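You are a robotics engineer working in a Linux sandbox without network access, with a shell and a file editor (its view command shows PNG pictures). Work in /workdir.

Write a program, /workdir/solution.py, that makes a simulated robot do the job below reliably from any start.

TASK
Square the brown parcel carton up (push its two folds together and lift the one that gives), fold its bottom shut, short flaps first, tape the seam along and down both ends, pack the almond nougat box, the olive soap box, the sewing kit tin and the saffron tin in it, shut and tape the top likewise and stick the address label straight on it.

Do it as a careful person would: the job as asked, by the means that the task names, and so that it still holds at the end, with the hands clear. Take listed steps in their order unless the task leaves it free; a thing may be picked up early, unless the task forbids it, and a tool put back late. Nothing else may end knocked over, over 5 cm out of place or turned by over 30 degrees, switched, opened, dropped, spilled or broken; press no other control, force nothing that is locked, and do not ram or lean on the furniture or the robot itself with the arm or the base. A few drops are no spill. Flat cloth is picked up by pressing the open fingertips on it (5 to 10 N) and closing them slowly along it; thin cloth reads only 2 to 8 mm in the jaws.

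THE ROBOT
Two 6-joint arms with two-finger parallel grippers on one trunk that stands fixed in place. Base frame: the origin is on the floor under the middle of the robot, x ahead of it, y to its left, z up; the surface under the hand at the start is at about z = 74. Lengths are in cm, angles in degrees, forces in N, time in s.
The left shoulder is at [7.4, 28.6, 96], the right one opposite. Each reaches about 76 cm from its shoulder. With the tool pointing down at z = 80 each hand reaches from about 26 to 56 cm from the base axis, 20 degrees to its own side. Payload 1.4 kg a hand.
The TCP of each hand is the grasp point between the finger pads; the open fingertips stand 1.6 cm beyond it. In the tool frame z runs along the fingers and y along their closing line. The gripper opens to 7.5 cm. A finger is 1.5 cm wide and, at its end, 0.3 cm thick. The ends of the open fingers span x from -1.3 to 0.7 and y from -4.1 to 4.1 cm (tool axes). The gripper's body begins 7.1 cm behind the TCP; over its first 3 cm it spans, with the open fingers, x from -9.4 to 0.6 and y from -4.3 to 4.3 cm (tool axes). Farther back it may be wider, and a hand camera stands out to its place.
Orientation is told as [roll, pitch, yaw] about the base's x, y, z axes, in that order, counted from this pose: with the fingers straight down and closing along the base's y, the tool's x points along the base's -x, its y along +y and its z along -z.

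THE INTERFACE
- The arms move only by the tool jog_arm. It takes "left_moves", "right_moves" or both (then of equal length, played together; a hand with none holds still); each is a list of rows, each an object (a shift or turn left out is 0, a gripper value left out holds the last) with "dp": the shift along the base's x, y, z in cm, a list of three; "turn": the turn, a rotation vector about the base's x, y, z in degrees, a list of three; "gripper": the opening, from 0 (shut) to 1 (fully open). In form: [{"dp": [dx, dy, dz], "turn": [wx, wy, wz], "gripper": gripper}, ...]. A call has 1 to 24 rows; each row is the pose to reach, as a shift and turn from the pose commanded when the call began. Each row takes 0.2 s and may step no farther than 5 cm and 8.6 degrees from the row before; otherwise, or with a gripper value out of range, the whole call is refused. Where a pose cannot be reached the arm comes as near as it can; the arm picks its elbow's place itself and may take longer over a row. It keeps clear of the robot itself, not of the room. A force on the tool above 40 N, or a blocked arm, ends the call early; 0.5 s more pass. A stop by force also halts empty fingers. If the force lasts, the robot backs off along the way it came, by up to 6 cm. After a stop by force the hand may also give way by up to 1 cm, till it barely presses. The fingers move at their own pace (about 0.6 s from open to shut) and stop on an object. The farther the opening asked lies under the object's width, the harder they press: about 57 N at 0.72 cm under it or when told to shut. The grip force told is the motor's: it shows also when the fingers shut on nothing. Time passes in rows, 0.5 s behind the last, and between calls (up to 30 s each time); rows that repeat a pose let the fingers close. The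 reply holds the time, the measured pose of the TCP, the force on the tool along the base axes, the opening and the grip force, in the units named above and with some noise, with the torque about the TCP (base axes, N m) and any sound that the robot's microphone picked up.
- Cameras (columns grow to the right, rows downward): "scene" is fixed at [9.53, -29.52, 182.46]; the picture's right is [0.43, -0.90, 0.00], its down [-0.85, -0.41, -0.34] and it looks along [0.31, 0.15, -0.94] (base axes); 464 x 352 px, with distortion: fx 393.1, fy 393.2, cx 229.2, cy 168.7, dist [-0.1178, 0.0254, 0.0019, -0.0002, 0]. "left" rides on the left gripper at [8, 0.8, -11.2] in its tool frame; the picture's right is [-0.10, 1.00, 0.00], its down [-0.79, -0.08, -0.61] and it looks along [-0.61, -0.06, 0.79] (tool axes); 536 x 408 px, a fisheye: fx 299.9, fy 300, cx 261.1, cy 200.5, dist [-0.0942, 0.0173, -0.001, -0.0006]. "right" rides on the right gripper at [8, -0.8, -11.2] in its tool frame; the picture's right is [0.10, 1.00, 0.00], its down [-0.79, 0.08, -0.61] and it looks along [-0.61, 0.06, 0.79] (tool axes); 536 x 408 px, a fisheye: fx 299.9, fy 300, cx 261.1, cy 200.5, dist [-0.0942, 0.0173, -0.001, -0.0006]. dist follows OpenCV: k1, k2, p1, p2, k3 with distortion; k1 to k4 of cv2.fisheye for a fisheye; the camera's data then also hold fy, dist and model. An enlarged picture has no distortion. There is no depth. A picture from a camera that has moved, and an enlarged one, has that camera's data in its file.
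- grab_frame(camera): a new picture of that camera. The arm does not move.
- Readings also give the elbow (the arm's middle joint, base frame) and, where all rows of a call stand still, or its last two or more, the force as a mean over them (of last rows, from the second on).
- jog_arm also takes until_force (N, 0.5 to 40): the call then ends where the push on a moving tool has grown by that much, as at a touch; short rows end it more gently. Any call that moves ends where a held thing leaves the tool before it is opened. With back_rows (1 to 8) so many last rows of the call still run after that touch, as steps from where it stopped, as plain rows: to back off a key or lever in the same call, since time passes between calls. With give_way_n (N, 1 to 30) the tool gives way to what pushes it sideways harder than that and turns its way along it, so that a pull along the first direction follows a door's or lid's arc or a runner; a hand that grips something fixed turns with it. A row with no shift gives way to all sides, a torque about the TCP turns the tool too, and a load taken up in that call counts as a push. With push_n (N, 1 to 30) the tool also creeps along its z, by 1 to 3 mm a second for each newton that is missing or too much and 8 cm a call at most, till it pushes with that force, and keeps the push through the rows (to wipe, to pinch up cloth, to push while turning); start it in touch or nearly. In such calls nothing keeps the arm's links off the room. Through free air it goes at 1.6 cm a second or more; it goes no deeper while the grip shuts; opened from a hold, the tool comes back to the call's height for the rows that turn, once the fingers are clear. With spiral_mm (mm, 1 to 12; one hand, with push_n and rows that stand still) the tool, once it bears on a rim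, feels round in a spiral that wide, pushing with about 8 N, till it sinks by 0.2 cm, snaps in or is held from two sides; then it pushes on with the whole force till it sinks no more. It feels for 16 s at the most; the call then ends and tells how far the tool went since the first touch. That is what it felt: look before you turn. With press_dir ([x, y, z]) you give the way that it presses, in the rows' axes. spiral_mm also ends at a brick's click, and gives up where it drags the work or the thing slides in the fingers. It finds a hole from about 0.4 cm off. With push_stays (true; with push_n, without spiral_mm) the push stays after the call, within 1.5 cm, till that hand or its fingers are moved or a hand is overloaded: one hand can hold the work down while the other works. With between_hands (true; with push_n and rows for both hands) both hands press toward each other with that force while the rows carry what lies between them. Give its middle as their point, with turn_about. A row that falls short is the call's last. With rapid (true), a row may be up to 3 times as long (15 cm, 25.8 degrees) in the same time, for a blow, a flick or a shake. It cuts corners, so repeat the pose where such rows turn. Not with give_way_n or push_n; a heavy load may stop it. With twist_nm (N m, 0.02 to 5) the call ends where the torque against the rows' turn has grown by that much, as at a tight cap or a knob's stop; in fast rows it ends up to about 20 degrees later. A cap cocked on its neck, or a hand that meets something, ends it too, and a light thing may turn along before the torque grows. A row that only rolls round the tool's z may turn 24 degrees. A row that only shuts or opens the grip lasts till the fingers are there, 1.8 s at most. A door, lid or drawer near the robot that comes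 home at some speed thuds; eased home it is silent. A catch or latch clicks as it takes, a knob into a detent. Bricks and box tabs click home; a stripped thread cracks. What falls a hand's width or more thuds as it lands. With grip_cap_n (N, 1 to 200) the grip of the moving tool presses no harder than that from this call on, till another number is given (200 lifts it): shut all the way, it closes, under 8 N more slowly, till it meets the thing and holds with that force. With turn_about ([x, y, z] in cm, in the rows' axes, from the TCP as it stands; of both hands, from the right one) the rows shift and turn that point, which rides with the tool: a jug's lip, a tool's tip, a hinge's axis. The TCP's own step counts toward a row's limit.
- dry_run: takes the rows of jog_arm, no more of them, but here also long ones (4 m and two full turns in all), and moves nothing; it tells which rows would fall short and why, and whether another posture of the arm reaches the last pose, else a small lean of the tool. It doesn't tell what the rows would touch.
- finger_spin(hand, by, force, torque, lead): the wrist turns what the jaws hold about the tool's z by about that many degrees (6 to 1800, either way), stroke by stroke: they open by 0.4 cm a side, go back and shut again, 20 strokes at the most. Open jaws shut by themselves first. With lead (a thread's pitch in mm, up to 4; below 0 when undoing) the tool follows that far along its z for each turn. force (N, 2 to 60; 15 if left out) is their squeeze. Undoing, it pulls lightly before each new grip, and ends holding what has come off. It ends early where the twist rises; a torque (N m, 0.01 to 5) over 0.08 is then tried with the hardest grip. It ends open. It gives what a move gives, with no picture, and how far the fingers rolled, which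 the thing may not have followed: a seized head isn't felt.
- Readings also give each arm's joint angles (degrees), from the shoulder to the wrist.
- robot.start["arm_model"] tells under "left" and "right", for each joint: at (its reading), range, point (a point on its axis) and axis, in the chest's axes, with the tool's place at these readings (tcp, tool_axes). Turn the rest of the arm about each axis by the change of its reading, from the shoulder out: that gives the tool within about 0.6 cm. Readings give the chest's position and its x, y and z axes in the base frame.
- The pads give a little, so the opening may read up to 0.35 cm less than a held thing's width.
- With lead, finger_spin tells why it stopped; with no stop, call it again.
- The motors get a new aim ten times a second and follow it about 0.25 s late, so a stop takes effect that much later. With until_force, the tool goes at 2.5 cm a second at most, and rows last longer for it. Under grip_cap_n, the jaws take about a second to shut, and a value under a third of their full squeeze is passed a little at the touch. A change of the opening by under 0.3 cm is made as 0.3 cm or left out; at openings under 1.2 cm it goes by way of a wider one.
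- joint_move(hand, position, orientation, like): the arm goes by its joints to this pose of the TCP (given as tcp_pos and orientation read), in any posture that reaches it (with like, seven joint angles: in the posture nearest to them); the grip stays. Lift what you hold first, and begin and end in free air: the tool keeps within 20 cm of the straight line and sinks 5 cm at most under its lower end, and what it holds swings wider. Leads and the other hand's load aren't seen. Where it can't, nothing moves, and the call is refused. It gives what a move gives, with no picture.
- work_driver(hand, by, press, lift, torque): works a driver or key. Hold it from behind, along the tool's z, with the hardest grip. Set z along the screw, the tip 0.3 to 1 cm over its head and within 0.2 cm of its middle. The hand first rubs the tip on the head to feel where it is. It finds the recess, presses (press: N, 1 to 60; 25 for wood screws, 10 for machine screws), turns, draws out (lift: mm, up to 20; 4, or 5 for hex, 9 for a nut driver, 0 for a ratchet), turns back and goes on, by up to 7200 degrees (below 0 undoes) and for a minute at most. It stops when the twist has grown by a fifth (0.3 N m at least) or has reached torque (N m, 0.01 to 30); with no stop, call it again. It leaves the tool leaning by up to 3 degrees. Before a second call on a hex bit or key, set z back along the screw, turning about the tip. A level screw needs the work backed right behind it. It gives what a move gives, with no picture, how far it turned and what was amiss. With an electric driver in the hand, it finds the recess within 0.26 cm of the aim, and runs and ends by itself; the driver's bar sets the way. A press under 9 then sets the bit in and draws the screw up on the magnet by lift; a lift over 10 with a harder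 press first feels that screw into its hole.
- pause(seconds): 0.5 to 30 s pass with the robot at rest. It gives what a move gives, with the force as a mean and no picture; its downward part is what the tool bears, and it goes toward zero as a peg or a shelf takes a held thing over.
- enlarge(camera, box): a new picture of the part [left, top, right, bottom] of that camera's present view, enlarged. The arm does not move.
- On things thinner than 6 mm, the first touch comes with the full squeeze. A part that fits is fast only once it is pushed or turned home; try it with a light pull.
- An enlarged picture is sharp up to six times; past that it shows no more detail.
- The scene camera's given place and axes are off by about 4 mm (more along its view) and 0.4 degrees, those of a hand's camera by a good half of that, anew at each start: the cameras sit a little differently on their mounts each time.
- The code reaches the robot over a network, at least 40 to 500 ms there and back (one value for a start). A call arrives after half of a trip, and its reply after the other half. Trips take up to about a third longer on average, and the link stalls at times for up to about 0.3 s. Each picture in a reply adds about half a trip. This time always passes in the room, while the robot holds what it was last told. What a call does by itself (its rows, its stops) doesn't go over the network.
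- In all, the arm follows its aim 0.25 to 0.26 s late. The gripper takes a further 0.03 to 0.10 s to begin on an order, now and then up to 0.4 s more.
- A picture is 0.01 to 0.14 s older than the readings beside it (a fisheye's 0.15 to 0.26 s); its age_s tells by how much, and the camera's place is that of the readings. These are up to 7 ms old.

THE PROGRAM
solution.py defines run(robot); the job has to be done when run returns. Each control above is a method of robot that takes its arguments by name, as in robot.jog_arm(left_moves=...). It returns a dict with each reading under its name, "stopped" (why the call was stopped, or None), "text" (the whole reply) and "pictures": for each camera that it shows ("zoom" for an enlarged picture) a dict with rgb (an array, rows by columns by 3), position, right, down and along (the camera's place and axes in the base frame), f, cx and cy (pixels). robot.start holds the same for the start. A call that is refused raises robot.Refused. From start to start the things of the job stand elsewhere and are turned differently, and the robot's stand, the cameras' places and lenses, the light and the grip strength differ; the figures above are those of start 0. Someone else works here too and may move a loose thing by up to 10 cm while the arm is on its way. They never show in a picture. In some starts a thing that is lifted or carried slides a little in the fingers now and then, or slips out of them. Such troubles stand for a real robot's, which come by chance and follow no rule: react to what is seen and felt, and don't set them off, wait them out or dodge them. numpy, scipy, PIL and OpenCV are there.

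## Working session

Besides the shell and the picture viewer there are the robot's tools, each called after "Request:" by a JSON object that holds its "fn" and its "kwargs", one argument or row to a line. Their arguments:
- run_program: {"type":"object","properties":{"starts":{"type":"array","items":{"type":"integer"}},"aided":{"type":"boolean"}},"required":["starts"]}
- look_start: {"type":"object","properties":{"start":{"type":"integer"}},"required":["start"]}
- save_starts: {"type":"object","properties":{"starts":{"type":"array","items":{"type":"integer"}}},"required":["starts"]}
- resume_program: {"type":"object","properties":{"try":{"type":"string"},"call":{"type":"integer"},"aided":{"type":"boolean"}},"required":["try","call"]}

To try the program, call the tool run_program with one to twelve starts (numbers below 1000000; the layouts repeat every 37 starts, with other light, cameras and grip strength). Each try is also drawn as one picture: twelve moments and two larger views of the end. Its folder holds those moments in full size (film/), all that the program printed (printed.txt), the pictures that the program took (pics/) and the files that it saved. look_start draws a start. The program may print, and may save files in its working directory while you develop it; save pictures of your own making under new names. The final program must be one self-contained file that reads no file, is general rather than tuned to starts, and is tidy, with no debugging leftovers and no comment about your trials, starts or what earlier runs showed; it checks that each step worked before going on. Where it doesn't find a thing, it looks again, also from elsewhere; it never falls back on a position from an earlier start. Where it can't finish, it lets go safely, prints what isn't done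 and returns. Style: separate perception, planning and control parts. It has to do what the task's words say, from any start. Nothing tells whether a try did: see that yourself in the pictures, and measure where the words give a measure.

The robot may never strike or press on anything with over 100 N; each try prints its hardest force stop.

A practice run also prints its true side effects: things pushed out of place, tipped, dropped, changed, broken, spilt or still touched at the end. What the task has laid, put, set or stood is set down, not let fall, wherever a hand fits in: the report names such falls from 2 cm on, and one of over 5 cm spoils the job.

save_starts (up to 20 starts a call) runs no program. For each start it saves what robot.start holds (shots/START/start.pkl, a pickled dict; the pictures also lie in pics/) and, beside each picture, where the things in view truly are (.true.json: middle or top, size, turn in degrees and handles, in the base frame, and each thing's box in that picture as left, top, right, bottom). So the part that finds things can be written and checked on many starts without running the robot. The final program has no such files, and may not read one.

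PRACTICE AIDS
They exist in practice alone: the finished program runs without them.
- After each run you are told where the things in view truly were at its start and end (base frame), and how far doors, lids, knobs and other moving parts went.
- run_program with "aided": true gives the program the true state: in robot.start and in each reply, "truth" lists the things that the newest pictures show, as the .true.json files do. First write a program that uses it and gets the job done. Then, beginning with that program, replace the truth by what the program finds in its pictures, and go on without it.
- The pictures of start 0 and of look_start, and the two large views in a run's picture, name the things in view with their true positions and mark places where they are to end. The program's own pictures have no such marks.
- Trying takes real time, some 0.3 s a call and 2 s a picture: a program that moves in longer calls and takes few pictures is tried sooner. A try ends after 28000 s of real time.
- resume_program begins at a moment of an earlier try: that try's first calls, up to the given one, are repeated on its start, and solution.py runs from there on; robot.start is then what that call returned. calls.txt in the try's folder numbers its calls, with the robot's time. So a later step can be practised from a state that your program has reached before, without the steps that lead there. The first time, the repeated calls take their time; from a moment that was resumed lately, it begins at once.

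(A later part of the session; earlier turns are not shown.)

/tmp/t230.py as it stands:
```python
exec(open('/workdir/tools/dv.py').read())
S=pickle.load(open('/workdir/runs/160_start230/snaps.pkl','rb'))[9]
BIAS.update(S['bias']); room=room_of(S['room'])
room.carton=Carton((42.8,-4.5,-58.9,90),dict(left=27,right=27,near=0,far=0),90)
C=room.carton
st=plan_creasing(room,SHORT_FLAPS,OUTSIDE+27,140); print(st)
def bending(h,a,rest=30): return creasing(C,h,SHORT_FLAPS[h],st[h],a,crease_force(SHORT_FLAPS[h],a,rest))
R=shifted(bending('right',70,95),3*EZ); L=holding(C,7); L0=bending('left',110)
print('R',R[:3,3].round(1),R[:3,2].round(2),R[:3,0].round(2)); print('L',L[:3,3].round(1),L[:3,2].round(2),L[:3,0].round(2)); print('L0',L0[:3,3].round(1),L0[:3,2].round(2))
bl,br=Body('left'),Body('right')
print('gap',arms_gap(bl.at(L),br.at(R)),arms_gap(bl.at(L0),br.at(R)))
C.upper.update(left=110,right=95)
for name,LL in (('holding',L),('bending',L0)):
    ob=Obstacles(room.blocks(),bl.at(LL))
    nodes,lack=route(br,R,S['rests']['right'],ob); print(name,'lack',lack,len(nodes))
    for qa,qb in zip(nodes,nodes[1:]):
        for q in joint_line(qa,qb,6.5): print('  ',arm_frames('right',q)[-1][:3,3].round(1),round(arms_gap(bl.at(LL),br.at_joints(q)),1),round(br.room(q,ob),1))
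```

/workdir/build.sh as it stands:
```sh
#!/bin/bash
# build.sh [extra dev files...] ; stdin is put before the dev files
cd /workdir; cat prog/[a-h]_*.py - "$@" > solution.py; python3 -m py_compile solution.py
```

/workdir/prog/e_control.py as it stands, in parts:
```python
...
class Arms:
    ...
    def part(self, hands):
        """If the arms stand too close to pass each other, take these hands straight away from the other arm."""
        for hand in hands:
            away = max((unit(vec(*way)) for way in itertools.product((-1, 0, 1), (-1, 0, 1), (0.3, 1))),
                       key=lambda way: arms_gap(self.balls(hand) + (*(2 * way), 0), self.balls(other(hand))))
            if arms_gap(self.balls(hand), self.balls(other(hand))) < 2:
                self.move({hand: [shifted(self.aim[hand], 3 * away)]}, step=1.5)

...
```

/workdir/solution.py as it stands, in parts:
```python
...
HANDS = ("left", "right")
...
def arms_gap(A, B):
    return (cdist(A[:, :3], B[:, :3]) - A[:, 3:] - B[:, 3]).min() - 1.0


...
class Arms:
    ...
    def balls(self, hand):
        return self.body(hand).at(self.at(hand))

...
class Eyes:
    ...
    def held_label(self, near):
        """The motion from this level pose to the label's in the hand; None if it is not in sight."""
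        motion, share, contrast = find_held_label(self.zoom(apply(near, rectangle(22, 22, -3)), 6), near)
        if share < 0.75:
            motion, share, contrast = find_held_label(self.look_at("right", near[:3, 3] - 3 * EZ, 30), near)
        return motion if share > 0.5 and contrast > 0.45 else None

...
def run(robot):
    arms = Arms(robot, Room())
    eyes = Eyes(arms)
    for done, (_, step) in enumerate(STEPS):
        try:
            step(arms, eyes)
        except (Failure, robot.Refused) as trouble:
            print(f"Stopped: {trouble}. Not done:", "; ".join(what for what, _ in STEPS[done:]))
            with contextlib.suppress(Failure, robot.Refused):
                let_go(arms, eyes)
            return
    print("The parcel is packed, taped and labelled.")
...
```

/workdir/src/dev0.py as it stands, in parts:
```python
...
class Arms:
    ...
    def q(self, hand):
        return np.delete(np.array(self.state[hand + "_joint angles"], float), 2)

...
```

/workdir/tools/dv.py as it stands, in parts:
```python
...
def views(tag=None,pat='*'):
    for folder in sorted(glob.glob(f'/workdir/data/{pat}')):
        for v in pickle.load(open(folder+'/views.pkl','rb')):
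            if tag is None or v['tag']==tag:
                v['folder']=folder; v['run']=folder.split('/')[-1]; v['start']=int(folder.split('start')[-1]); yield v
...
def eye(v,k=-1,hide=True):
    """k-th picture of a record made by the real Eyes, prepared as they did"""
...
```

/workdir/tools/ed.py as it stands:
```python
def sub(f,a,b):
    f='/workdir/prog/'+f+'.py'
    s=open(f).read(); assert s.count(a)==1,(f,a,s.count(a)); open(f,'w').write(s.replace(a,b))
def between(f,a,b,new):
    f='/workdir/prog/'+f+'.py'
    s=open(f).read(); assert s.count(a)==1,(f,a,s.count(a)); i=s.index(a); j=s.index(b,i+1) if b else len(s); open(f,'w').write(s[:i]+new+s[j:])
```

```bash
cd /workdir; export OMP_NUM_THREADS=1 OPENBLAS_NUM_THREADS=1; echo "" | ./build.sh; python3 - <<'E'
import ast,re,builtins,collections
s=open('solution.py').read(); t=ast.parse(s)
words=collections.Counter(re.findall(r'[A-Za-z_]\w*',s))
defs=[]
for n in ast.walk(t):
    if isinstance(n,(ast.FunctionDef,ast.ClassDef)): defs.append(n.name)
for n in t.body:
    if isinstance(n,ast.Assign):
        for x in n.targets: defs+= [y.id for y in ast.walk(x) if isinstance(y,ast.Name)]
    if isinstance(n,(ast.Import,ast.ImportFrom)): defs+=[a.asname or a.name for a in n.names]
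print('unused',[d for d in defs if words[d]<2])
top=[n.name for n in t.body if isinstance(n,(ast.FunctionDef,ast.ClassDef))]+[y.id for n in t.body if isinstance(n,ast.Assign) for x in n.targets for y in ast.walk(x) if isinstance(y,ast.Name)]
print('twice',[k for k,c in collections.Counter(top).items() if c>1])
known=set(dir(builtins))|set(defs)
for f in [n for n in ast.walk(t) if isinstance(n,ast.FunctionDef)]:
    pass
allstore={n.id for n in ast.walk(t) if isinstance(n,ast.Name) and not isinstance(n.ctx,ast.Load)}|{a.arg for n in ast.walk(t) if isinstance(n,ast.arguments) for a in n.args+n.kwonlyargs+[x for x in (n.vararg,n.kwarg) if x]}|{n.name for n in ast.walk(t) if isinstance(n,ast.ExceptHandler)}
print('undefined',{n.id for n in ast.walk(t) if isinstance(n,ast.Name)}-known-allstore)
import symtable
def walk(tb):
    for sy in tb.get_symbols():
        if sy.is_global() and sy.is_referenced() and sy.get_name() not in known and not any(sy.get_name()==x for x in top): print('global?',tb.get_name(),sy.get_name())
        if tb.get_type()=='function' and sy.is_local() and not sy.is_referenced() and not sy.is_parameter() and not sy.get_name().startswith('_') and not any(sy.get_name() in [q.get_name() for q in c.get_symbols()] for c in tb.get_children()): print('unused local',tb.get_name(),sy.get_name())
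    for c in tb.get_children(): walk(c)
walk(symtable.symtable(s,'s','exec'))
print('long lines',sum(len(l)>140 for l in s.splitlines()),max(map(len,s.splitlines())))
E
grep -n -i 'open(\|truth\|pickle\|debug\|DBG\|print(\|\btrial\|\bstart [0-9]\|\brun [0-9]\|TODO' solution.py | cut -c1-170; head -32 solution.py; grep -n '^# [A-Z]' solution.py | cut -c1-130
```

```text
unused ['optimize']
twice []
undefined set()
global? top x
global? top a
global? top z
global? top way
global? top point
global? top name
global? top colour
global? top half
global? top y
global? top d
global? top drop
global? top along
global? top lean
unused local blocks out
unused local __init__ layers
unused local climb sweep
unused local box_faces bottom
unused local seek_thing usual
unused local find_clutter numbers
unused local meaning arms
unused local rest_options side
unused local route side
unused local lack tcp
unused local outline half
unused local plan_creasing cost
unused local plan_creasing styles
unused local plan_creasing beyond
unused local plan_twisting width
unused local holding frame
unused local free_gun_places obstacles
unused local plan_gun_tipping cost
unused local gun_sweep gun
unused local gun_sweep bare
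unused local plan_last_wall ease
unused local play A
unused local play jaws
unused local move k
unused local travel attempt
unused local schedule count
unused local survey room
unused local calibrate attempt
unused local taped carton
unused local slide_round attempt
unused local fold_long_flaps attempt
unused local twist torque
unused local fold_bottom attempt
unused local hover attempt
unused local pick attempt
unused local line_up attempt
unused local mount_top attempt
unused local run edge
unused local withdraw y
unused local withdraw tilt
unused local tape_seam attempt
unused local tidy_gun attempt
unused local draw_near attempt
unused local pack attempt
long lines 8 149
544:                while (trial := score(values + sign * move)) > best:
545:                    values, best = values + sign * move, trial
2861:        print("Taping broke off:", trouble)
2895:        print("The tape gun is not back in its place:", trouble)
3046:            print(f"Stopped: {trouble}. Not done:", "; ".join(what for what, _ in STEPS[done:]))
3050:    print("The parcel is packed, taped and labelled.")
import collections
import contextlib
import itertools
import math

import cv2
import numpy as np
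from scipy import ndimage, optimize
from scipy.sparse.csgraph import dijkstra
from scipy.spatial.distance import cdist
from scipy.spatial.transform import Rotation


class Failure(Exception):
    """A step could not be done."""


# ======================================================================================
# Geometry: poses are 4x4 matrices in the base frame, lengths in cm, angles in degrees
# ======================================================================================

TABLE = 74.0
EX, EY, EZ = np.eye(3)
TOOL_DOWN = np.diag([-1.0, 1.0, -1.0])
HANDS = ("left", "right")


def vec(*v):
    return np.array(v, float)


def unit(v):
19:# Geometry: poses are 4x4 matrices in the base frame, lengths in cm, angles in degrees
120:# Arm kinematics. Joints: base yaw, shoulder, elbow, wrist pitch, wrist yaw, roll
131:# By how much each joint (degrees) and the foot (cm) of an arm stand otherwise than read. Measured anew at each start.
217:# The things of the job. A block is a (frame, half sizes) pair, a ball (x, y, z, radius)
290:# The tape gun's frame has x from the handle to the roller and z along the roller.
293:# It lies on its side plate; after a fall the plate may be on top, or the gun may stand on its roll and its handle's end.
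310:# A good's frame lies in its middle, y along its length.
314:# The label's frame lies in its middle, x along its length away from the end that overhangs the feeder.
368:# Perception
442:# Tints, counted from that of grey
581:# Things on the table
608:# The whole gun, part by part: handle, roll, free tape, roller, both faces of the hub and the side plate
617:# A thing's parts, the height of its middle, what the colours are worth to it, its farthest turn and its least contrast
750:# Calibration. The flat carton's outline, seen from many sides, tells how the arms and cameras are off
847:# The carton
909:# Things in the hand
955:# Planning: the robot is a set of balls, the room a set of blocks
1212:# Squaring the flat carton up
1279:# Moving the carton
1345:# Folding flaps
1440:# Taping. The tape runs along the carton's -y: up the first wall, over the top, down the last wall
1520:# Stations of the roller: (along, drop below the top, face, the gun's tilt, force, distance off the surface)
1563:# Edge holds (along, orientation) with the hand so flat that the right elbow stays out of the gun's way
1666:# Packing: two stacks, which leave the right short flap room to be folded well over
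1669:# Where the hand lets go in the carton (across, along, above the floor, lean), and how far off its middle it may hold the goo
1728:# Labelling
1778:# Control
1959:# Looking: which pictures are taken, and what the room's record learns from them
1962:# The hand that handles each thing, the middle of the part of the table where it is sought, and that part's reach
2229:# The job, step by step
2233:# Squaring up
2316:# Moving the carton
2417:# Folding
2562:# Taping
2907:# Packing and labelling
```

```bash
cd /workdir; export OMP_NUM_THREADS=1 OPENBLAS_NUM_THREADS=1; python3 - <<'E'
exec(open('/workdir/tools/ed.py').read())
sub('a_geom','from scipy import ndimage, optimize','from scipy import ndimage')
sub('h_main','except (Failure, robot.Refused) as trouble:','except Exception as trouble:')
sub('h_main','contextlib.suppress(Failure, robot.Refused)','contextlib.suppress(Exception)')
E
cat > /tmp/t231.py <<'E'
exec(open('/tmp/t230.py').read().split("C.upper.update")[0])
class A(Arms):
    def __init__(s): s.aim=dict(left=L,right=R); s.held=dict.fromkeys(HANDS); s.weight=dict.fromkeys(HANDS)
    def at(s,h): return s.aim[h]
    def opening(s,h): return 0.0
    def move(s,ways,**k):
        for h,w in ways.items(): print('move',h,(w[-1]-s.aim[h])[:3,3]); s.aim[h]=w[-1]
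a=A(); a.part({'right':R}); print(arms_gap(a.balls('left'),a.balls('right'))); a.part({'right':R}); a.part({'right':R}); print(arms_gap(a.balls('left'),a.balls('right')))
# the label step, on a recorded picture
v=list(views('held_label','160_start232'))[-1]
class E2(Eyes):
    def __init__(s): s.arms=a
    def zoom(s,*x): return eye(v)
a.aim['left']=v['at']['left']; print(E2().held_label(v['args'][0]).round(2))
E
python3 /tmp/t231.py | tail -9; echo "" | ./build.sh; grep -c optimize solution.py; tail -32 solution.py; sed -n '/^def fold_top/,/^# ---/p' solution.py; rm -rf prog_161; cp -r prog prog_161; cp solution.py final_161.py
```

```text
L0 [48.   1.4 81.3] [-0.14 -0.5  -0.85]
gap -0.5712313895988544 5.492180130754055
move right [-2.08 -2.08  0.62]
2.405615463256894
2.405615463256894
[[ 0.99 -0.1   0.    1.67]
 [ 0.1   0.99  0.   -4.5 ]
 [ 0.    0.    1.    0.  ]
 [ 0.    0.    0.    1.  ]]
0
         ("fold the bottom shut", fold_bottom), ("tape the bottom", tape_seam), ("turn the carton over", turn_over),
         *[(f"pack the {name}", lambda arms, eyes, name=name: pack(arms, eyes, name)) for name in GOODS],
         ("fold the top shut", fold_top), ("tape the top", tape_seam), ("stick the label on", stick_label)]


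def let_go(arms, eyes):
    """Leave things safely: put down what is held, open the hands and withdraw them."""
    if arms.weight["left"] and arms.holds("left", HANDLE_WIDTH):
        back_off(arms)
        return_gun(arms, eyes, UPRIGHT_GRIP)
    for hand in HANDS:
        if arms.held[hand] is not None:
            arms.move({hand: [shifted(arms.at(hand), (TABLE + 2 - arms.at(hand)[2, 3]) * EZ)]}, step=1.5, until_force=12)
        arms.grip(hand, min(arms.opening(hand) + 2, 7.5))
        arms.carrying(hand)
    back_off(arms)
    arms.park()


def run(robot):
    arms = Arms(robot, Room())
    eyes = Eyes(arms)
    for done, (_, step) in enumerate(STEPS):
        try:
            step(arms, eyes)
        except Exception as trouble:
            print(f"Stopped: {trouble}. Not done:", "; ".join(what for what, _ in STEPS[done:]))
                let_go(arms, eyes)
            return
    print("The parcel is packed, taped and labelled.")

def fold_top(arms, eyes):
    """The goods keep the left short flap from being folded over, so a finger holds it under the long ones."""
    room = arms.room
    eyes.carton()
    folding = start_short_flaps(arms, eyes)
    folding.bend(20, 110)
    folding.bend(120, 140, ["right"])
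    arms.wait(10)
    folding.let_go(SHORT_REST, ["right"])
    arms.park("right")
    for side in ("far", "near"):
        arms.move({"left": [holding(room.carton, 7)]}, step=1.2, turn=4.0)
        eyes.carton("right")
        twist_in(arms, eyes, "right", side, TWISTED)
    free = shifted(holding(room.carton), 2 * EZ)
    arms.move({"left": [free, shifted(free, 4 * EZ + 3 * room.carton.outward("left"))]}, step=2)
    room.carton.upper["left"] = 90
    eyes.carton()
    fold_long_flaps(arms, eyes)


# --------------------------------------------------------------------------------------
```

Request:
{"fn": "run_program", "kwargs": {
  "starts": [304,302,305,307,311,318,319,322,325,328,331,332],
  "aided": false
}}

```text
start 304: the program ran to its end; ended at 1427 s after 463 calls; force stops 0; side effects: none; picture: runs/161_start304/film.png
truly, at the start (base frame, cm): almond nougat box middle [45.5, -51.7, 75.3], turned 177.0 degrees; brown parcel carton inside top [41.8, -2.2, 82.8], turned -98.0 degrees; olive soap box middle [50.3, -40.0, 75.7], turned 107.0 degrees; sewing kit tin middle [68.9, -39.1, 75.2], turned 77.0 degrees; saffron tin middle [66.0, -27.7, 75.2], turned 113.0 degrees; address label middle [55.6, 33.1, 81.5], turned -90.0 degrees; brown parcel carton left bottom flap middle [37.8, 1.9, 74.9], turned to 0.0 degrees (shut 90.0, open 0.0); brown parcel carton front bottom flap middle [36.9, -1.5, 74.2], turned to 0.0 degrees (shut 90.0, open 0.0); brown parcel carton left wall middle [46.7, 0.7, 74.9], turned to 2.0 degrees (shut 90.0, open 0.0); brown parcel carton back bottom flap middle [34.7, -18.4, 75.2], turned to 0.0 degrees (shut 90.0, open 0.0); brown parcel carton right bottom flap middle [34.6, -21.9, 74.5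], turned to -0.0 degrees (shut 90.0, open 0.0); brown parcel carton back wall middle [44.0, -19.6, 75.2], turned to 178.0 degrees (shut 90.0, open 0.0); brown parcel carton left top flap middle [55.6, -0.5, 74.9], turned to 0.0 degrees (shut 90.0, open 0.0); brown parcel carton front top flap middle [55.6, -4.0, 74.2], turned to 0.0 degrees (shut 90.0, open 0.0); red tape gun middle [54.8, 17.5, 76.9], turned 0.0 degrees; softener insert middle [47.5, -63.6, 75.9], turned -87.0 degrees
truly, at the end (base frame, cm): brown parcel carton middle [49.4, -4.5, 79.2], turned -92.0 degrees; address label middle [36.9, -4.6, 84.5], turned 179.0 degrees; brown parcel carton left top flap middle [41.1, 3.4, 83.9], turned to 89.9 degrees (shut 90.0, open 0.0); brown parcel carton left wall middle [41.1, 7.7, 79.2], turned to 87.9 degrees (shut 90.0, open 0.0); brown parcel carton back top flap middle [36.3, -4.7, 84.3], turned to 90.2 degrees (shut 90.0, open 0.0); softener insert middle [47.5, -63.6, 75.9], turned -87.0 degrees; brown parcel carton back wall middle [32.0, -4.5, 79.2], turned to 92.1 degrees (shut 90.0, open 0.0)
truly, parts that move: brown parcel carton left bottom flap turns from 90 (shut) to 0 (open) degrees: 0 at the start, 0 to 154.5 on the way, 89.7 at the end; brown parcel carton front bottom flap turns from 90 (shut) to 0 (open) degrees: 0 at the start, -1.5 to 90.4 on the way, 90 at the end; brown parcel carton left wall turns from 90 (shut) to 0 (open) degrees: 2 at the start, 2 to 135 on the way, 87.9 at the end; brown parcel carton back bottom flap turns from 90 (shut) to 0 (open) degrees: 0 at the start, -5.5 to 90.5 on the way, 90 at the end; brown parcel carton right bottom flap turns from 90 (shut) to 0 (open) degrees: -0 at the start, -0.3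 to 161.6 on the way, 89.7 at the end; brown parcel carton back wall turns from 90 (shut) to 0 (open) degrees: 178 at the start, 45 to 178 on the way, 92.1 at the end; brown parcel carton left top flap turns from 90 (shut) to 0 (open) degrees: 0 at the start, -0.3 to 118.1 on the way, 89.9 at the end; brown parcel carton front top flap turns from 90 (shut) to 0 (open) degrees: 0 at the start, -1.9 to 90.3 on the way, 90.2 at the end
The parcel is packed, taped and labelled.

start 302: the program ran to its end; ended at 1359 s after 452 calls; force stops 0; side effects: none; picture: runs/161_start302/film.png
truly, at the start (base frame, cm): brown parcel carton middle [49.9, -1.0, 74.2], turned -79.0 degrees; almond nougat box middle [35.4, -40.5, 75.3], turned -64.0 degrees; brown parcel carton inside top [45.5, -1.8, 82.8], turned -79.0 degrees; olive soap box middle [58.5, -47.5, 75.7], turned 24.0 degrees; sewing kit tin middle [50.9, -37.4, 75.2], turned -82.0 degrees; saffron tin middle [30.1, -29.6, 75.2], turned -130.0 degrees; address label middle [36.8, 36.8, 81.5], turned -91.0 degrees; label feeder middle [39.4, 36.8, 77.7], turned -91.0 degrees; softener insert middle [42.5, -58.6, 75.9], turned -87.0 degrees; drawer front panel middle [38.3, -75.0, 77.6], turned -90.0 degrees; red tape gun middle [47.6, 21.9, 76.9], turned -2.0 degrees; liquid detergent gate middle [55.0, -59.0, 76.8], turned -85.0 degrees; soap drawer body middle [54.6, -75.0, 76.4], turned -90.0 degrees; bleach insert middle [41.5, -90.9, 75.9], turned -94.0 degrees
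truly, at the end (base frame, cm): brown parcel carton middle [51.3, -0.1, 79.2], turned -90.0 degrees; address label middle [38.2, -0.3, 84.5], turned 179.0 degrees; label feeder middle [39.4, 36.8, 77.7], turned -90.0 degrees; brown parcel carton left top flap middle [42.8, 7.6, 83.9], turned to 89.9 degrees (shut 90.0, open 0.0); brown parcel carton left wall middle [42.7, 11.9, 79.2], turned to 88.1 degrees (shut 90.0, open 0.0); softener insert middle [42.5, -58.6, 75.9], turned -87.0 degrees; brown parcel carton back top flap middle [38.3, -0.5, 84.3], turned to 90.2 degrees (shut 90.0, open 0.0); red tape gun middle [48.3, 21.8, 76.9], turned -3.0 degrees; brown parcel carton back wall middle [34.0, -0.5, 79.2], turned to 91.9 degrees (shut 90.0, open 0.0); drawer front panel middle [38.3, -75.0, 77.6], turned -90.0 degrees; brown parcel carton front top flap middle [47.0, -0.1, 84.3], turned to 90.2 degrees (shut 90.0, open 0.0)
truly, parts that move: brown parcel carton left bottom flap turns from 90 (shut) to 0 (open) degrees: 0 at the start, 0 to 156.3 on the way, 89.7 at the end; brown parcel carton left wall turns from 90 (shut) to 0 (open) degrees: 2 at the start, 2 to 135 on the way, 88.1 at the end; brown parcel carton front bottom flap turns from 90 (shut) to 0 (open) degrees: 0 at the start, -0.8 to 90.4 on the way, 90 at the end; brown parcel carton left top flap turns from 90 (shut) to 0 (open) degrees: 0 at the start, -0.1 to 111.9 on the way, 89.9 at the end; brown parcel carton front top flap turns from 90 (shut) to 0 (open) degrees: 0 at the start, -2.6 to 90.3 on the way, 90.2 at the end; brown parcel carton back wall turns from 90 (shut) to 0 (open) degrees: 178 at the start, 45 to 178 on the way, 91.9 at the end; brown parcel carton back bottom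 flap turns from 90 (shut) to 0 (open) degrees: 0 at the start, -3.1 to 90.5 on the way, 90 at the end; brown parcel carton right bottom flap turns from 90 (shut) to 0 (open) degrees: -0 at the start, -0.9 to 161.2 on the way, 89.7 at the end
The parcel is packed, taped and labelled.

start 305: the program ran to its end; ended at 1272 s after 458 calls; force stops 0; side effects: none; picture: runs/161_start305/film.png
truly, at the start (base frame, cm): brown parcel carton middle [43.9, -1.9, 74.2], turned -86.0 degrees; almond nougat box middle [34.4, -49.7, 75.3], turned 109.0 degrees; brown parcel carton inside top [39.4, -2.2, 82.8], turned -86.0 degrees; olive soap box middle [52.8, -48.6, 75.7], turned -166.0 degrees; sewing kit tin middle [40.9, -35.6, 75.2], turned -76.0 degrees; saffron tin middle [62.1, -41.5, 75.2], turned -94.0 degrees; address label middle [46.7, 39.0, 81.5], turned -98.0 degrees; label feeder middle [49.3, 38.6, 77.7], turned -98.0 degrees; brown parcel carton back bottom flap middle [35.7, -19.5, 75.2], turned to 0.0 degrees (shut 90.0, open 0.0); brown parcel carton back wall middle [45.1, -18.8, 75.2], turned to 178.0 degrees (shut 90.0, open 0.0); red tape gun middle [47.7, 20.4, 76.9], turned -2.0 degrees; brown parcel carton back top flap middle [54.5, -18.1, 75.2], turned to 0.0 degrees (shut 90.0, open 0.0); brown parcel carton front bottom flap middle [34.5, -2.5, 74.2], turned to 0.0 degrees (shut 90.0, open 0.0); softener insert middle [42.5, -58.6, 75.9], turned -87.0 degrees; brown parcel carton left bottom flap middle [34.7, 1.0, 74.9], turned to 0.0 degrees (shut 90.0, open 0.0); brown parcel carton left wall middle [43.6, 1.6, 74.9], turned to 2.0 degrees (shut 90.0, open 0.0)
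truly, at the end (base frame, cm): brown parcel carton middle [50.8, -1.3, 79.2], turned -89.0 degrees; address label middle [37.8, -1.8, 84.5], turned -179.0 degrees; label feeder middle [39.2, 28.8, 77.7], turned -120.0 degrees; brown parcel carton left top flap middle [42.1, 6.2, 83.9], turned to 89.9 degrees (shut 90.0, open 0.0); brown parcel carton left wall middle [41.9, 10.5, 79.2], turned to 88.1 degrees (shut 90.0, open 0.0); softener insert middle [42.5, -58.6, 75.9], turned -87.0 degrees; brown parcel carton back top flap middle [37.7, -2.0, 84.3], turned to 90.2 degrees (shut 90.0, open 0.0); red tape gun middle [48.4, 15.9, 76.9], turned 8.0 degrees; brown parcel carton back wall middle [33.4, -2.0, 79.2], turned to 91.9 degrees (shut 90.0, open 0.0); drawer front panel middle [38.3, -75.0, 77.6], turned -90.0 degrees; brown parcel carton left bottom flap middle [42.1, 6.2, 74.5], turned to 89.7 degrees (shut 90.0, open 0.0); brown parcel carton front top flap middle [46.5, -1.3, 84.3], turned to 90.2 degrees (shut 90.0, open 0.0)
truly, parts that move: brown parcel carton back bottom flap turns from 90 (shut) to 0 (open) degrees: 0 at the start, -4.6 to 90.5 on the way, 90 at the end; brown parcel carton back wall turns from 90 (shut) to 0 (open) degrees: 178 at the start, 45 to 178 on the way, 91.9 at the end; brown parcel carton back top flap turns from 90 (shut) to 0 (open) degrees: 0 at the start, -0.7 to 90.3 on the way, 90.2 at the end; brown parcel carton front bottom flap turns from 90 (shut) to 0 (open) degrees: 0 at the start, -0.5 to 90.4 on the way, 90 at the end; brown parcel carton left bottom flap turns from 90 (shut) to 0 (open) degrees: 0 at the start, -0.1 to 155.1 on the way, 89.7 at the end; brown parcel carton left wall turns from 90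 (shut) to 0 (open) degrees: 2 at the start, 2 to 135 on the way, 88.1 at the end; brown parcel carton left top flap turns from 90 (shut) to 0 (open) degrees: 0 at the start, 0 to 118.1 on the way, 89.9 at the end; brown parcel carton front top flap turns from 90 (shut) to 0 (open) degrees: 0 at the start, -2.5 to 90.3 on the way, 90.2 at the end
The parcel is packed, taped and labelled.

start 307: the program ran to its end; ended at 1354 s after 450 calls; force stops 0; side effects: none; picture: runs/161_start307/film.png
truly, at the start (base frame, cm): brown parcel carton middle [43.9, -6.2, 74.2], turned -96.0 degrees; almond nougat box middle [38.5, -53.0, 75.3], turned -78.0 degrees; brown parcel carton inside top [39.5, -5.7, 82.8], turned -96.0 degrees; olive soap box middle [36.4, -39.5, 75.7], turned -143.0 degrees; sewing kit tin middle [60.3, -44.1, 75.2], turned -87.0 degrees; saffron tin middle [56.9, -53.2, 75.2], turned -161.0 degrees; address label middle [47.3, 32.0, 81.5], turned -92.0 degrees; softener insert middle [37.5, -63.6, 75.9], turned -87.0 degrees; label feeder middle [49.9, 31.9, 77.7], turned -92.0 degrees; drawer front panel middle [33.3, -80.0, 77.6], turned -90.0 degrees; red tape gun middle [46.7, 16.1, 76.9], turned 6.0 degrees; liquid detergent gate middle [50.0, -64.0, 76.8], turned -85.0 degrees; soap drawer body middle [49.6, -80.0, 76.4], turned -90.0 degrees; brown parcel carton right bottom flap middle [32.7, -25.6, 74.5], turned to -0.0 degrees (shut 90.0, open 0.0); bleach insert middle [36.5, -95.9, 75.9], turned -94.0 degrees; brown parcel carton left bottom flap middle [35.3, -1.7, 74.9], turned to 0.0 degrees (shut 90.0, open 0.0)
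truly, at the end (base frame, cm): brown parcel carton middle [49.9, -4.7, 79.2], turned -92.0 degrees; address label middle [36.9, -4.7, 84.5], turned 178.0 degrees; softener insert middle [37.5, -63.6, 75.9], turned -87.0 degrees; brown parcel carton left top flap middle [41.7, 3.2, 83.9], turned to 89.9 degrees (shut 90.0, open 0.0); brown parcel carton left wall middle [41.8, 7.5, 79.2], turned to 87.8 degrees (shut 90.0, open 0.0); label feeder middle [49.9, 31.9, 77.7], turned -92.0 degrees; red tape gun middle [47.0, 16.0, 76.9], turned 5.0 degrees; brown parcel carton back top flap middle [36.9, -4.8, 84.3], turned to 90.2 degrees (shut 90.0, open 0.0); drawer front panel middle [33.3, -80.0, 77.6], turned -90.0 degrees; brown parcel carton back wall middle [32.6, -4.6, 79.2], turned to 92.2 degrees (shut 90.0, open 0.0)
truly, parts that move: brown parcel carton right bottom flap turns from 90 (shut) to 0 (open) degrees: -0 at the start, -1 to 160 on the way, 89.7 at the end; brown parcel carton left bottom flap turns from 90 (shut) to 0 (open) degrees: 0 at the start, -0.2 to 157.2 on the way, 89.7 at the end; brown parcel carton back bottom flap turns from 90 (shut) to 0 (open) degrees: 0 at the start, -5.2 to 90.5 on the way, 90 at the end; brown parcel carton left wall turns from 90 (shut) to 0 (open) degrees: 2 at the start, 2 to 135 on the way, 87.8 at the end; brown parcel carton left top flap turns from 90 (shut) to 0 (open) degrees: 0 at the start, -0.1 to 112 on the way, 89.9 at the end; brown parcel carton front bottom flap turns from 90 (shut) to 0 (open) degrees: 0 at the start, -1.5 to 90.4 on the way, 90 at the end; brown parcel carton front top flap turns from 90 (shut) to 0 (open) degrees: 0 at the start, -2.6 to 90.3 on the way, 90.2 at the end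; brown parcel carton back wall turns from 90 (shut) to 0 (open) degrees: 178 at the start, 45 to 178 on the way, 92.2 at the end
The parcel is packed, taped and labelled.

start 311: the program ran to its end; ended at 1329 s after 477 calls; force stops 0; side effects: none; picture: runs/161_start311/film.png
truly, at the start (base frame, cm): almond nougat box middle [32.0, -46.9, 75.3], turned -152.0 degrees; brown parcel carton inside top [32.8, -1.0, 82.8], turned -67.0 degrees; olive soap box middle [36.1, -34.0, 75.7], turned -89.0 degrees; sewing kit tin middle [54.1, -35.6, 75.2], turned 39.0 degrees; saffron tin middle [47.0, -48.4, 75.2], turned 169.0 degrees; address label middle [55.8, 36.7, 81.5], turned -76.0 degrees; brown parcel carton left bottom flap middle [27.3, 0.5, 74.9], turned to 0.0 degrees (shut 90.0, open 0.0); brown parcel carton front bottom flap middle [28.3, -2.9, 74.2], turned to 0.0 degrees (shut 90.0, open 0.0); brown parcel carton left wall middle [35.6, 4.0, 74.9], turned to 2.0 degrees (shut 90.0, open 0.0); softener insert middle [37.5, -58.6, 75.9], turned -87.0 degrees; drawer front panel middle [33.3, -75.0, 77.6], turned -90.0 degrees; brown parcel carton left top flap middle [43.9, 7.5, 74.9], turned to 0.0 degrees (shut 90.0, open 0.0); brown parcel carton front top flap middle [45.6, 4.4, 74.2], turned to 0.0 degrees (shut 90.0, open 0.0); brown parcel carton back bottom flap middle [34.8, -18.6, 75.2], turned to 0.0 degrees (shut 90.0, open 0.0); brown parcel carton back wall middle [43.5, -14.9, 75.2], turned to 178.0 degrees (shut 90.0, open 0.0); liquid detergent gate middle [50.0, -59.0, 76.8], turned -85.0 degrees
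truly, at the end (base frame, cm): brown parcel carton middle [48.4, 3.3, 79.2], turned -89.0 degrees; address label middle [36.4, 2.9, 84.5], turned -179.0 degrees; brown parcel carton left top flap middle [39.7, 10.6, 83.9], turned to 89.9 degrees (shut 90.0, open 0.0); brown parcel carton left wall middle [39.5, 15.0, 79.2], turned to 87.8 degrees (shut 90.0, open 0.0); brown parcel carton back top flap middle [35.4, 2.4, 84.3], turned to 90.1 degrees (shut 90.0, open 0.0); softener insert middle [37.5, -58.6, 75.9], turned -87.0 degrees; red tape gun middle [42.7, 23.5, 76.9], turned -1.0 degrees; brown parcel carton back wall middle [31.0, 2.3, 79.2], turned to 92.2 degrees (shut 90.0, open 0.0); brown parcel carton front top flap middle [44.1, 3.2, 84.3], turned to 90.0 degrees (shut 90.0, open 0.0); drawer front panel middle [33.3, -75.0, 77.6], turned -90.0 degrees; liquid detergent gate middle [50.0, -59.0, 76.8], turned -85.0 degrees
truly, parts that move: brown parcel carton left bottom flap turns from 90 (shut) to 0 (open) degrees: 0 at the start, 0 to 151.9 on the way, 89.7 at the end; brown parcel carton front bottom flap turns from 90 (shut) to 0 (open) degrees: 0 at the start, -0.8 to 90.3 on the way, 90 at the end; brown parcel carton left wall turns from 90 (shut) to 0 (open) degrees: 2 at the start, 2 to 135 on the way, 87.8 at the end; brown parcel carton left top flap turns from 90 (shut) to 0 (open) degrees: 0 at the start, 0 to 112 on the way, 89.9 at the end; brown parcel carton front top flap turns from 90 (shut) to 0 (open) degrees: 0 at the start, -2.1 to 90.3 on the way, 90 at the end; brown parcel carton back bottom flap turns from 90 (shut) to 0 (open) degrees: 0 at the start, -3.2 to 90.5 on the way, 90 at the end; brown parcel carton back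 wall turns from 90 (shut) to 0 (open) degrees: 178 at the start, 45 to 178 on the way, 92.2 at the end; brown parcel carton right bottom flap turns from 90 (shut) to 0 (open) degrees: -0 at the start, -0.6 to 163.7 on the way, 89.7 at the end
The parcel is packed, taped and labelled.

start 318: the program ran to its end; ended at 1897 s after 576 calls; force stops 0; side effects: none; picture: runs/161_start318/film.png
truly, at the start (base frame, cm): almond nougat box middle [21.7, -51.0, 75.3], turned -176.0 degrees; brown parcel carton inside top [33.4, -0.5, 82.8], turned -82.0 degrees; olive soap box middle [34.6, -35.3, 75.7], turned 50.0 degrees; sewing kit tin middle [55.5, -34.3, 75.2], turned -117.0 degrees; saffron tin middle [41.5, -45.6, 75.2], turned -112.0 degrees; address label middle [32.8, 36.0, 81.5], turned -89.0 degrees; brown parcel carton left bottom flap middle [28.4, 2.3, 74.9], turned to 0.0 degrees (shut 90.0, open 0.0); brown parcel carton front bottom flap middle [28.5, -1.2, 74.2], turned to 0.0 degrees (shut 90.0, open 0.0); softener insert middle [32.5, -58.6, 75.9], turned -87.0 degrees; brown parcel carton left wall middle [37.3, 3.5, 74.9], turned to 2.0 degrees (shut 90.0, open 0.0); drawer front panel middle [28.3, -75.0, 77.6], turned -90.0 degrees; brown parcel carton left top flap middle [46.2, 4.7, 74.9], turned to 0.0 degrees (shut 90.0, open 0.0); liquid detergent gate middle [45.0, -59.0, 76.8], turned -85.0 degrees; brown parcel carton front top flap middle [47.1, 1.3, 74.2], turned to 0.0 degrees (shut 90.0, open 0.0); brown parcel carton back bottom flap middle [30.7, -18.0, 75.2], turned to 0.0 degrees (shut 90.0, open 0.0); red tape gun middle [36.3, 21.6, 76.9], turned 1.0 degrees
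truly, at the end (base frame, cm): brown parcel carton middle [49.9, -0.5, 79.2], turned -91.0 degrees; address label middle [36.7, -0.4, 84.5], turned 177.0 degrees; label feeder middle [35.4, 36.1, 77.7], turned -88.0 degrees; red tape gun middle [36.0, 21.9, 76.9], turned 0.0 degrees; brown parcel carton left top flap middle [41.5, 7.2, 83.9], turned to 89.9 degrees (shut 90.0, open 0.0); brown parcel carton left wall middle [41.4, 11.6, 79.2], turned to 87.9 degrees (shut 90.0, open 0.0); brown parcel carton back top flap middle [36.8, -0.8, 84.3], turned to 90.1 degrees (shut 90.0, open 0.0); brown parcel carton back wall middle [32.5, -0.7, 79.2], turned to 92.1 degrees (shut 90.0, open 0.0); brown parcel carton front top flap middle [45.5, -0.4, 84.3], turned to 90.1 degrees (shut 90.0, open 0.0)
truly, parts that move: brown parcel carton left bottom flap turns from 90 (shut) to 0 (open) degrees: 0 at the start, 0 to 153.2 on the way, 89.7 at the end; brown parcel carton front bottom flap turns from 90 (shut) to 0 (open) degrees: 0 at the start, -1.7 to 90.3 on the way, 90 at the end; brown parcel carton left wall turns from 90 (shut) to 0 (open) degrees: 2 at the start, 2 to 135 on the way, 87.9 at the end; brown parcel carton left top flap turns from 90 (shut) to 0 (open) degrees: 0 at the start, -0.3 to 112 on the way, 89.9 at the end; brown parcel carton front top flap turns from 90 (shut) to 0 (open) degrees: 0 at the start, -2.3 to 90.3 on the way, 90.1 at the end; brown parcel carton back bottom flap turns from 90 (shut) to 0 (open) degrees: 0 at the start, -1.9 to 90.5 on the way, 90 at the end; brown parcel carton back wall turns from 90 (shut) to 0 (open) degrees: 178 at the start, 45 to 178 on the way, 92.1 at the end; brown parcel carton right bottom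 flap turns from 90 (shut) to 0 (open) degrees: -0 at the start, -0.5 to 162.5 on the way, 89.7 at the end
The parcel is packed, taped and labelled.

start 319: the program ran to its end; ended at 1460 s after 458 calls; force stops 0; side effects: none; picture: runs/161_start319/film.png
truly, at the start (base frame, cm): brown parcel carton middle [51.3, 7.4, 74.2], turned -90.0 degrees; almond nougat box middle [50.6, -30.8, 75.3], turned 77.0 degrees; brown parcel carton inside top [46.9, 7.4, 82.8], turned -90.0 degrees; olive soap box middle [37.9, -41.2, 75.7], turned -57.0 degrees; sewing kit tin middle [34.8, -22.1, 75.2], turned 20.0 degrees; saffron tin middle [62.6, -39.6, 75.2], turned 32.0 degrees; address label middle [39.9, 42.9, 81.5], turned -82.0 degrees; label feeder middle [42.5, 43.3, 77.7], turned -82.0 degrees; softener insert middle [42.5, -53.6, 75.9], turned -87.0 degrees; drawer front panel middle [38.3, -70.0, 77.6], turned -90.0 degrees; red tape gun middle [52.1, 27.4, 76.9], turned -1.0 degrees; liquid detergent gate middle [55.0, -54.0, 76.8], turned -85.0 degrees; brown parcel carton left bottom flap middle [42.3, 10.8, 74.9], turned to 0.0 degrees (shut 90.0, open 0.0); brown parcel carton front bottom flap middle [41.9, 7.3, 74.2], turned to 0.0 degrees (shut 90.0, open 0.0); soap drawer body middle [54.6, -70.0, 76.4], turned -90.0 degrees; brown parcel carton left wall middle [51.3, 10.9, 74.9], turned to 2.0 degrees (shut 90.0, open 0.0)
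truly, at the end (base frame, cm): brown parcel carton middle [50.3, 3.5, 79.2], turned -90.0 degrees; address label middle [37.3, 3.0, 84.5], turned 177.0 degrees; label feeder middle [37.7, 38.6, 77.7], turned -93.0 degrees; softener insert middle [42.5, -53.6, 75.9], turned -87.0 degrees; drawer front panel middle [38.3, -70.0, 77.6], turned -90.0 degrees; brown parcel carton left wall middle [41.6, 15.3, 79.2], turned to 87.8 degrees (shut 90.0, open 0.0); brown parcel carton left top flap middle [41.8, 11.0, 83.9], turned to 89.9 degrees (shut 90.0, open 0.0)
truly, parts that move: brown parcel carton left bottom flap turns from 90 (shut) to 0 (open) degrees: 0 at the start, 0 to 149 on the way, 89.7 at the end; brown parcel carton front bottom flap turns from 90 (shut) to 0 (open) degrees: 0 at the start, -1.5 to 90.3 on the way, 90 at the end; brown parcel carton left wall turns from 90 (shut) to 0 (open) degrees: 2 at the start, 2 to 135 on the way, 87.8 at the end; brown parcel carton left top flap turns from 90 (shut) to 0 (open) degrees: 0 at the start, 0 to 112 on the way, 89.9 at the end; brown parcel carton front top flap turns from 90 (shut) to 0 (open) degrees: 0 at the start, -3.4 to 90.3 on the way, 90.2 at the end; brown parcel carton back bottom flap turns from 90 (shut) to 0 (open) degrees: 0 at the start, -2.8 to 90.5 on the way, 90 at the end; brown parcel carton back wall turns from 90 (shut) to 0 (open) degrees: 178 at the start, 45 to 178 on the way, 92.2 at the end; brown parcel carton right bottom flap turns from 90 (shut) to 0 (open) degrees: -0 at the start, -0.8 to 167.5 on the way, 89.7 at the end
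The parcel is packed, taped and labelled.

start 322: the program ran to its end; ended at 1381 s after 438 calls; force stops 0; side effects: none; picture: runs/161_start322/film.png
truly, at the start (base frame, cm): brown parcel carton middle [47.9, -0.5, 74.2], turned -108.0 degrees; almond nougat box middle [33.6, -48.3, 75.3], turned 83.0 degrees; brown parcel carton inside top [43.6, 0.9, 82.8], turned -108.0 degrees; olive soap box middle [34.0, -36.1, 75.7], turned 115.0 degrees; sewing kit tin middle [55.6, -37.8, 75.2], turned -3.0 degrees; saffron tin middle [45.5, -42.2, 75.2], turned 41.0 degrees; address label middle [39.3, 38.4, 81.5], turned -81.0 degrees; label feeder middle [41.9, 38.8, 77.7], turned -81.0 degrees; brown parcel carton right wall middle [41.5, -20.0, 74.5], turned to 2.0 degrees (shut 90.0, open 0.0); brown parcel carton right bottom flap middle [32.9, -17.2, 74.5], turned to -0.0 degrees (shut 90.0, open 0.0); brown parcel carton back wall middle [42.6, -16.7, 75.2], turned to 178.0 degrees (shut 90.0, open 0.0); brown parcel carton right top flap middle [50.0, -22.8, 74.5], turned to -0.0 degrees (shut 90.0, open 0.0); red tape gun middle [40.7, 21.7, 76.9], turned 1.0 degrees; brown parcel carton back bottom flap middle [33.7, -13.7, 75.2], turned to 0.0 degrees (shut 90.0, open 0.0); brown parcel carton back top flap middle [51.5, -19.6, 75.2], turned to 0.0 degrees (shut 90.0, open 0.0); softener insert middle [37.5, -58.6, 75.9], turned -87.0 degrees
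truly, at the end (base frame, cm): brown parcel carton middle [48.4, -0.7, 79.2], turned -93.0 degrees; address label middle [35.7, -0.1, 84.5], turned 176.0 degrees; brown parcel carton left top flap middle [40.3, 7.4, 83.9], turned to 89.9 degrees (shut 90.0, open 0.0); label feeder middle [41.9, 38.8, 77.7], turned -81.0 degrees; brown parcel carton left wall middle [40.4, 11.7, 79.2], turned to 88.3 degrees (shut 90.0, open 0.0); red tape gun middle [40.8, 21.4, 76.9], turned 1.0 degrees; softener insert middle [37.5, -58.6, 75.9], turned -87.0 degrees; brown parcel carton back top flap middle [35.4, -0.4, 84.3], turned to 90.2 degrees (shut 90.0, open 0.0); drawer front panel middle [33.3, -75.0, 77.6], turned -90.0 degrees; brown parcel carton back wall middle [31.0, -0.2, 79.2], turned to 91.7 degrees (shut 90.0, open 0.0); brown parcel carton front top flap middle [44.1, -0.5, 84.3], turned to 90.2 degrees (shut 90.0, open 0.0); liquid detergent gate middle [50.0, -59.0, 76.8], turned -85.0 degrees
truly, parts that move: brown parcel carton right wall turns from 90 (shut) to 0 (open) degrees: 2 at the start, 2 to 93.6 on the way, 88.3 at the end; brown parcel carton right bottom flap turns from 90 (shut) to 0 (open) degrees: -0 at the start, -0.6 to 164.7 on the way, 89.7 at the end; brown parcel carton back wall turns from 90 (shut) to 0 (open) degrees: 178 at the start, 45 to 178 on the way, 91.7 at the end; brown parcel carton right top flap turns from 90 (shut) to 0 (open) degrees: -0 at the start, -0 to 164.7 on the way, 100.3 at the end; brown parcel carton back bottom flap turns from 90 (shut) to 0 (open) degrees: 0 at the start, -2.8 to 90.5 on the way, 90 at the end; brown parcel carton back top flap turns from 90 (shut) to 0 (open) degrees: 0 at the start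, -1.1 to 90.3 on the way, 90.2 at the end; brown parcel carton left bottom flap turns from 90 (shut) to 0 (open) degrees: 0 at the start, 0 to 146.7 on the way, 89.7 at the end; brown parcel carton front bottom flap turns from 90 (shut) to 0 (open) degrees: 0 at the start, -1.5 to 90.3 on the way, 90 at the end
The parcel is packed, taped and labelled.

start 325: the program ran to its end; ended at 1500 s after 467 calls; force stops 0; side effects: none; picture: runs/161_start325/film.png
truly, at the start (base frame, cm): brown parcel carton middle [38.3, -5.0, 74.2], turned -77.0 degrees; almond nougat box middle [31.3, -47.3, 75.3], turned 60.0 degrees; brown parcel carton inside top [33.9, -6.0, 82.8], turned -77.0 degrees; olive soap box middle [50.0, -51.3, 75.7], turned -160.0 degrees; sewing kit tin middle [55.1, -37.9, 75.2], turned -77.0 degrees; saffron tin middle [45.3, -39.0, 75.2], turned -180.0 degrees; address label middle [37.3, 31.7, 81.5], turned -92.0 degrees; label feeder middle [39.9, 31.6, 77.7], turned -92.0 degrees; softener insert middle [37.5, -63.6, 75.9], turned -87.0 degrees; drawer front panel middle [33.3, -80.0, 77.6], turned -90.0 degrees; red tape gun middle [45.6, 16.0, 76.9], turned -1.0 degrees; liquid detergent gate middle [50.0, -64.0, 76.8], turned -85.0 degrees; soap drawer body middle [49.6, -80.0, 76.4], turned -90.0 degrees; brown parcel carton right bottom flap middle [34.2, -27.0, 74.5], turned to -0.0 degrees (shut 90.0, open 0.0); bleach insert middle [36.5, -95.9, 75.9], turned -94.0 degrees; brown parcel carton back bottom flap middle [33.1, -23.7, 75.2], turned to 0.0 degrees (shut 90.0, open 0.0)
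truly, at the end (base frame, cm): brown parcel carton middle [50.2, -2.8, 79.2], turned -88.0 degrees; address label middle [37.1, -3.5, 84.5], turned -178.0 degrees; softener insert middle [37.5, -63.6, 75.9], turned -87.0 degrees; drawer front panel middle [33.3, -80.0, 77.6], turned -90.0 degrees
truly, parts that move: brown parcel carton right bottom flap turns from 90 (shut) to 0 (open) degrees: -0 at the start, -0.6 to 160.9 on the way, 89.7 at the end; brown parcel carton back bottom flap turns from 90 (shut) to 0 (open) degrees: 0 at the start, -4.4 to 90.5 on the way, 90 at the end; brown parcel carton left top flap turns from 90 (shut) to 0 (open) degrees: 0 at the start, 0 to 112 on the way, 89.9 at the end; brown parcel carton left wall turns from 90 (shut) to 0 (open) degrees: 2 at the start, 2 to 135 on the way, 88 at the end; brown parcel carton front top flap turns from 90 (shut) to 0 (open) degrees: 0 at the start, -2.4 to 90.3 on the way, 90.2 at the end; brown parcel carton left bottom flap turns from 90 (shut) to 0 (open) degrees: 0 at the start, 0 to 159.2 on the way, 89.7 at the end; brown parcel carton front bottom flap turns from 90 (shut) to 0 (open) degrees: 0 at the start, -1 to 90.4 on the way, 90 at the end; brown parcel carton back top flap turns from 90 (shut) to 0 (open) degrees: 0 at the start, -0.2 to 90.3 on the way, 90.2 at the end
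The parcel is packed, taped and labelled.

start 328: the program ran to its end; ended at 1438 s after 468 calls; force stops 0; side effects: none; picture: runs/161_start328/film.png
truly, at the start (base frame, cm): brown parcel carton middle [41.6, 5.1, 74.2], turned -93.0 degrees; almond nougat box middle [35.7, -38.6, 75.3], turned 91.0 degrees; brown parcel carton inside top [37.1, 5.4, 82.8], turned -93.0 degrees; olive soap box middle [32.4, -29.5, 75.7], turned -89.0 degrees; sewing kit tin middle [48.5, -35.8, 75.2], turned 171.0 degrees; saffron tin middle [57.5, -47.8, 75.2], turned 175.0 degrees; address label middle [48.5, 41.2, 81.5], turned -89.0 degrees; softener insert middle [37.5, -53.6, 75.9], turned -87.0 degrees; drawer front panel middle [33.3, -70.0, 77.6], turned -90.0 degrees; label feeder middle [51.1, 41.3, 77.7], turned -89.0 degrees; liquid detergent gate middle [50.0, -54.0, 76.8], turned -85.0 degrees; red tape gun middle [45.4, 25.9, 76.9], turned 2.0 degrees; soap drawer body middle [49.6, -70.0, 76.4], turned -90.0 degrees; bleach insert middle [36.5, -85.9, 75.9], turned -94.0 degrees; brown parcel carton left bottom flap middle [32.7, 9.1, 74.9], turned to 0.0 degrees (shut 90.0, open 0.0); brown parcel carton left wall middle [41.7, 8.6, 74.9], turned to 2.0 degrees (shut 90.0, open 0.0)
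truly, at the end (base frame, cm): brown parcel carton middle [50.6, 5.1, 79.2], turned -86.0 degrees; address label middle [38.0, 4.1, 84.5], turned -175.0 degrees; brown parcel carton left top flap middle [41.5, 12.1, 83.9], turned to 89.9 degrees (shut 90.0, open 0.0); brown parcel carton left wall middle [41.1, 16.4, 79.2], turned to 88.4 degrees (shut 90.0, open 0.0); brown parcel carton back top flap middle [37.6, 3.7, 84.3], turned to 90.2 degrees (shut 90.0, open 0.0); brown parcel carton back wall middle [33.3, 3.4, 79.2], turned to 91.6 degrees (shut 90.0, open 0.0); red tape gun middle [45.7, 26.0, 76.9], turned 2.0 degrees; brown parcel carton front top flap middle [46.3, 4.8, 84.3], turned to 90.2 degrees (shut 90.0, open 0.0); brown parcel carton left bottom flap middle [41.5, 12.1, 74.5], turned to 89.7 degrees (shut 90.0, open 0.0); drawer front panel middle [33.3, -70.0, 77.6], turned -90.0 degrees; label feeder middle [51.1, 41.3, 77.7], turned -89.0 degrees; softener insert middle [37.5, -53.6, 75.9], turned -87.0 degrees; brown parcel carton right top flap middle [42.4, -3.7, 83.2], turned to 99.6 degrees (shut 90.0, open 0.0)
truly, parts that move: brown parcel carton left bottom flap turns from 90 (shut) to 0 (open) degrees: 0 at the start, 0 to 146 on the way, 89.7 at the end; brown parcel carton left wall turns from 90 (shut) to 0 (open) degrees: 2 at the start, 2 to 135 on the way, 88.4 at the end; brown parcel carton front bottom flap turns from 90 (shut) to 0 (open) degrees: 0 at the start, -0.6 to 90.3 on the way, 90 at the end; brown parcel carton left top flap turns from 90 (shut) to 0 (open) degrees: 0 at the start, -0.1 to 112 on the way, 89.9 at the end; brown parcel carton front top flap turns from 90 (shut) to 0 (open) degrees: 0 at the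 start, -2.2 to 90.3 on the way, 90.2 at the end; brown parcel carton back wall turns from 90 (shut) to 0 (open) degrees: 178 at the start, 45 to 178 on the way, 91.6 at the end; brown parcel carton back bottom flap turns from 90 (shut) to 0 (open) degrees: 0 at the start, -3.6 to 90.5 on the way, 90 at the end; brown parcel carton back top flap turns from 90 (shut) to 0 (open) degrees: 0 at the start, -1.2 to 90.3 on the way, 90.2 at the end
The parcel is packed, taped and labelled.

start 331: the program ran to its end; ended at 1092 s after 392 calls; force stops 0; side effects: none; picture: runs/161_start331/film.png
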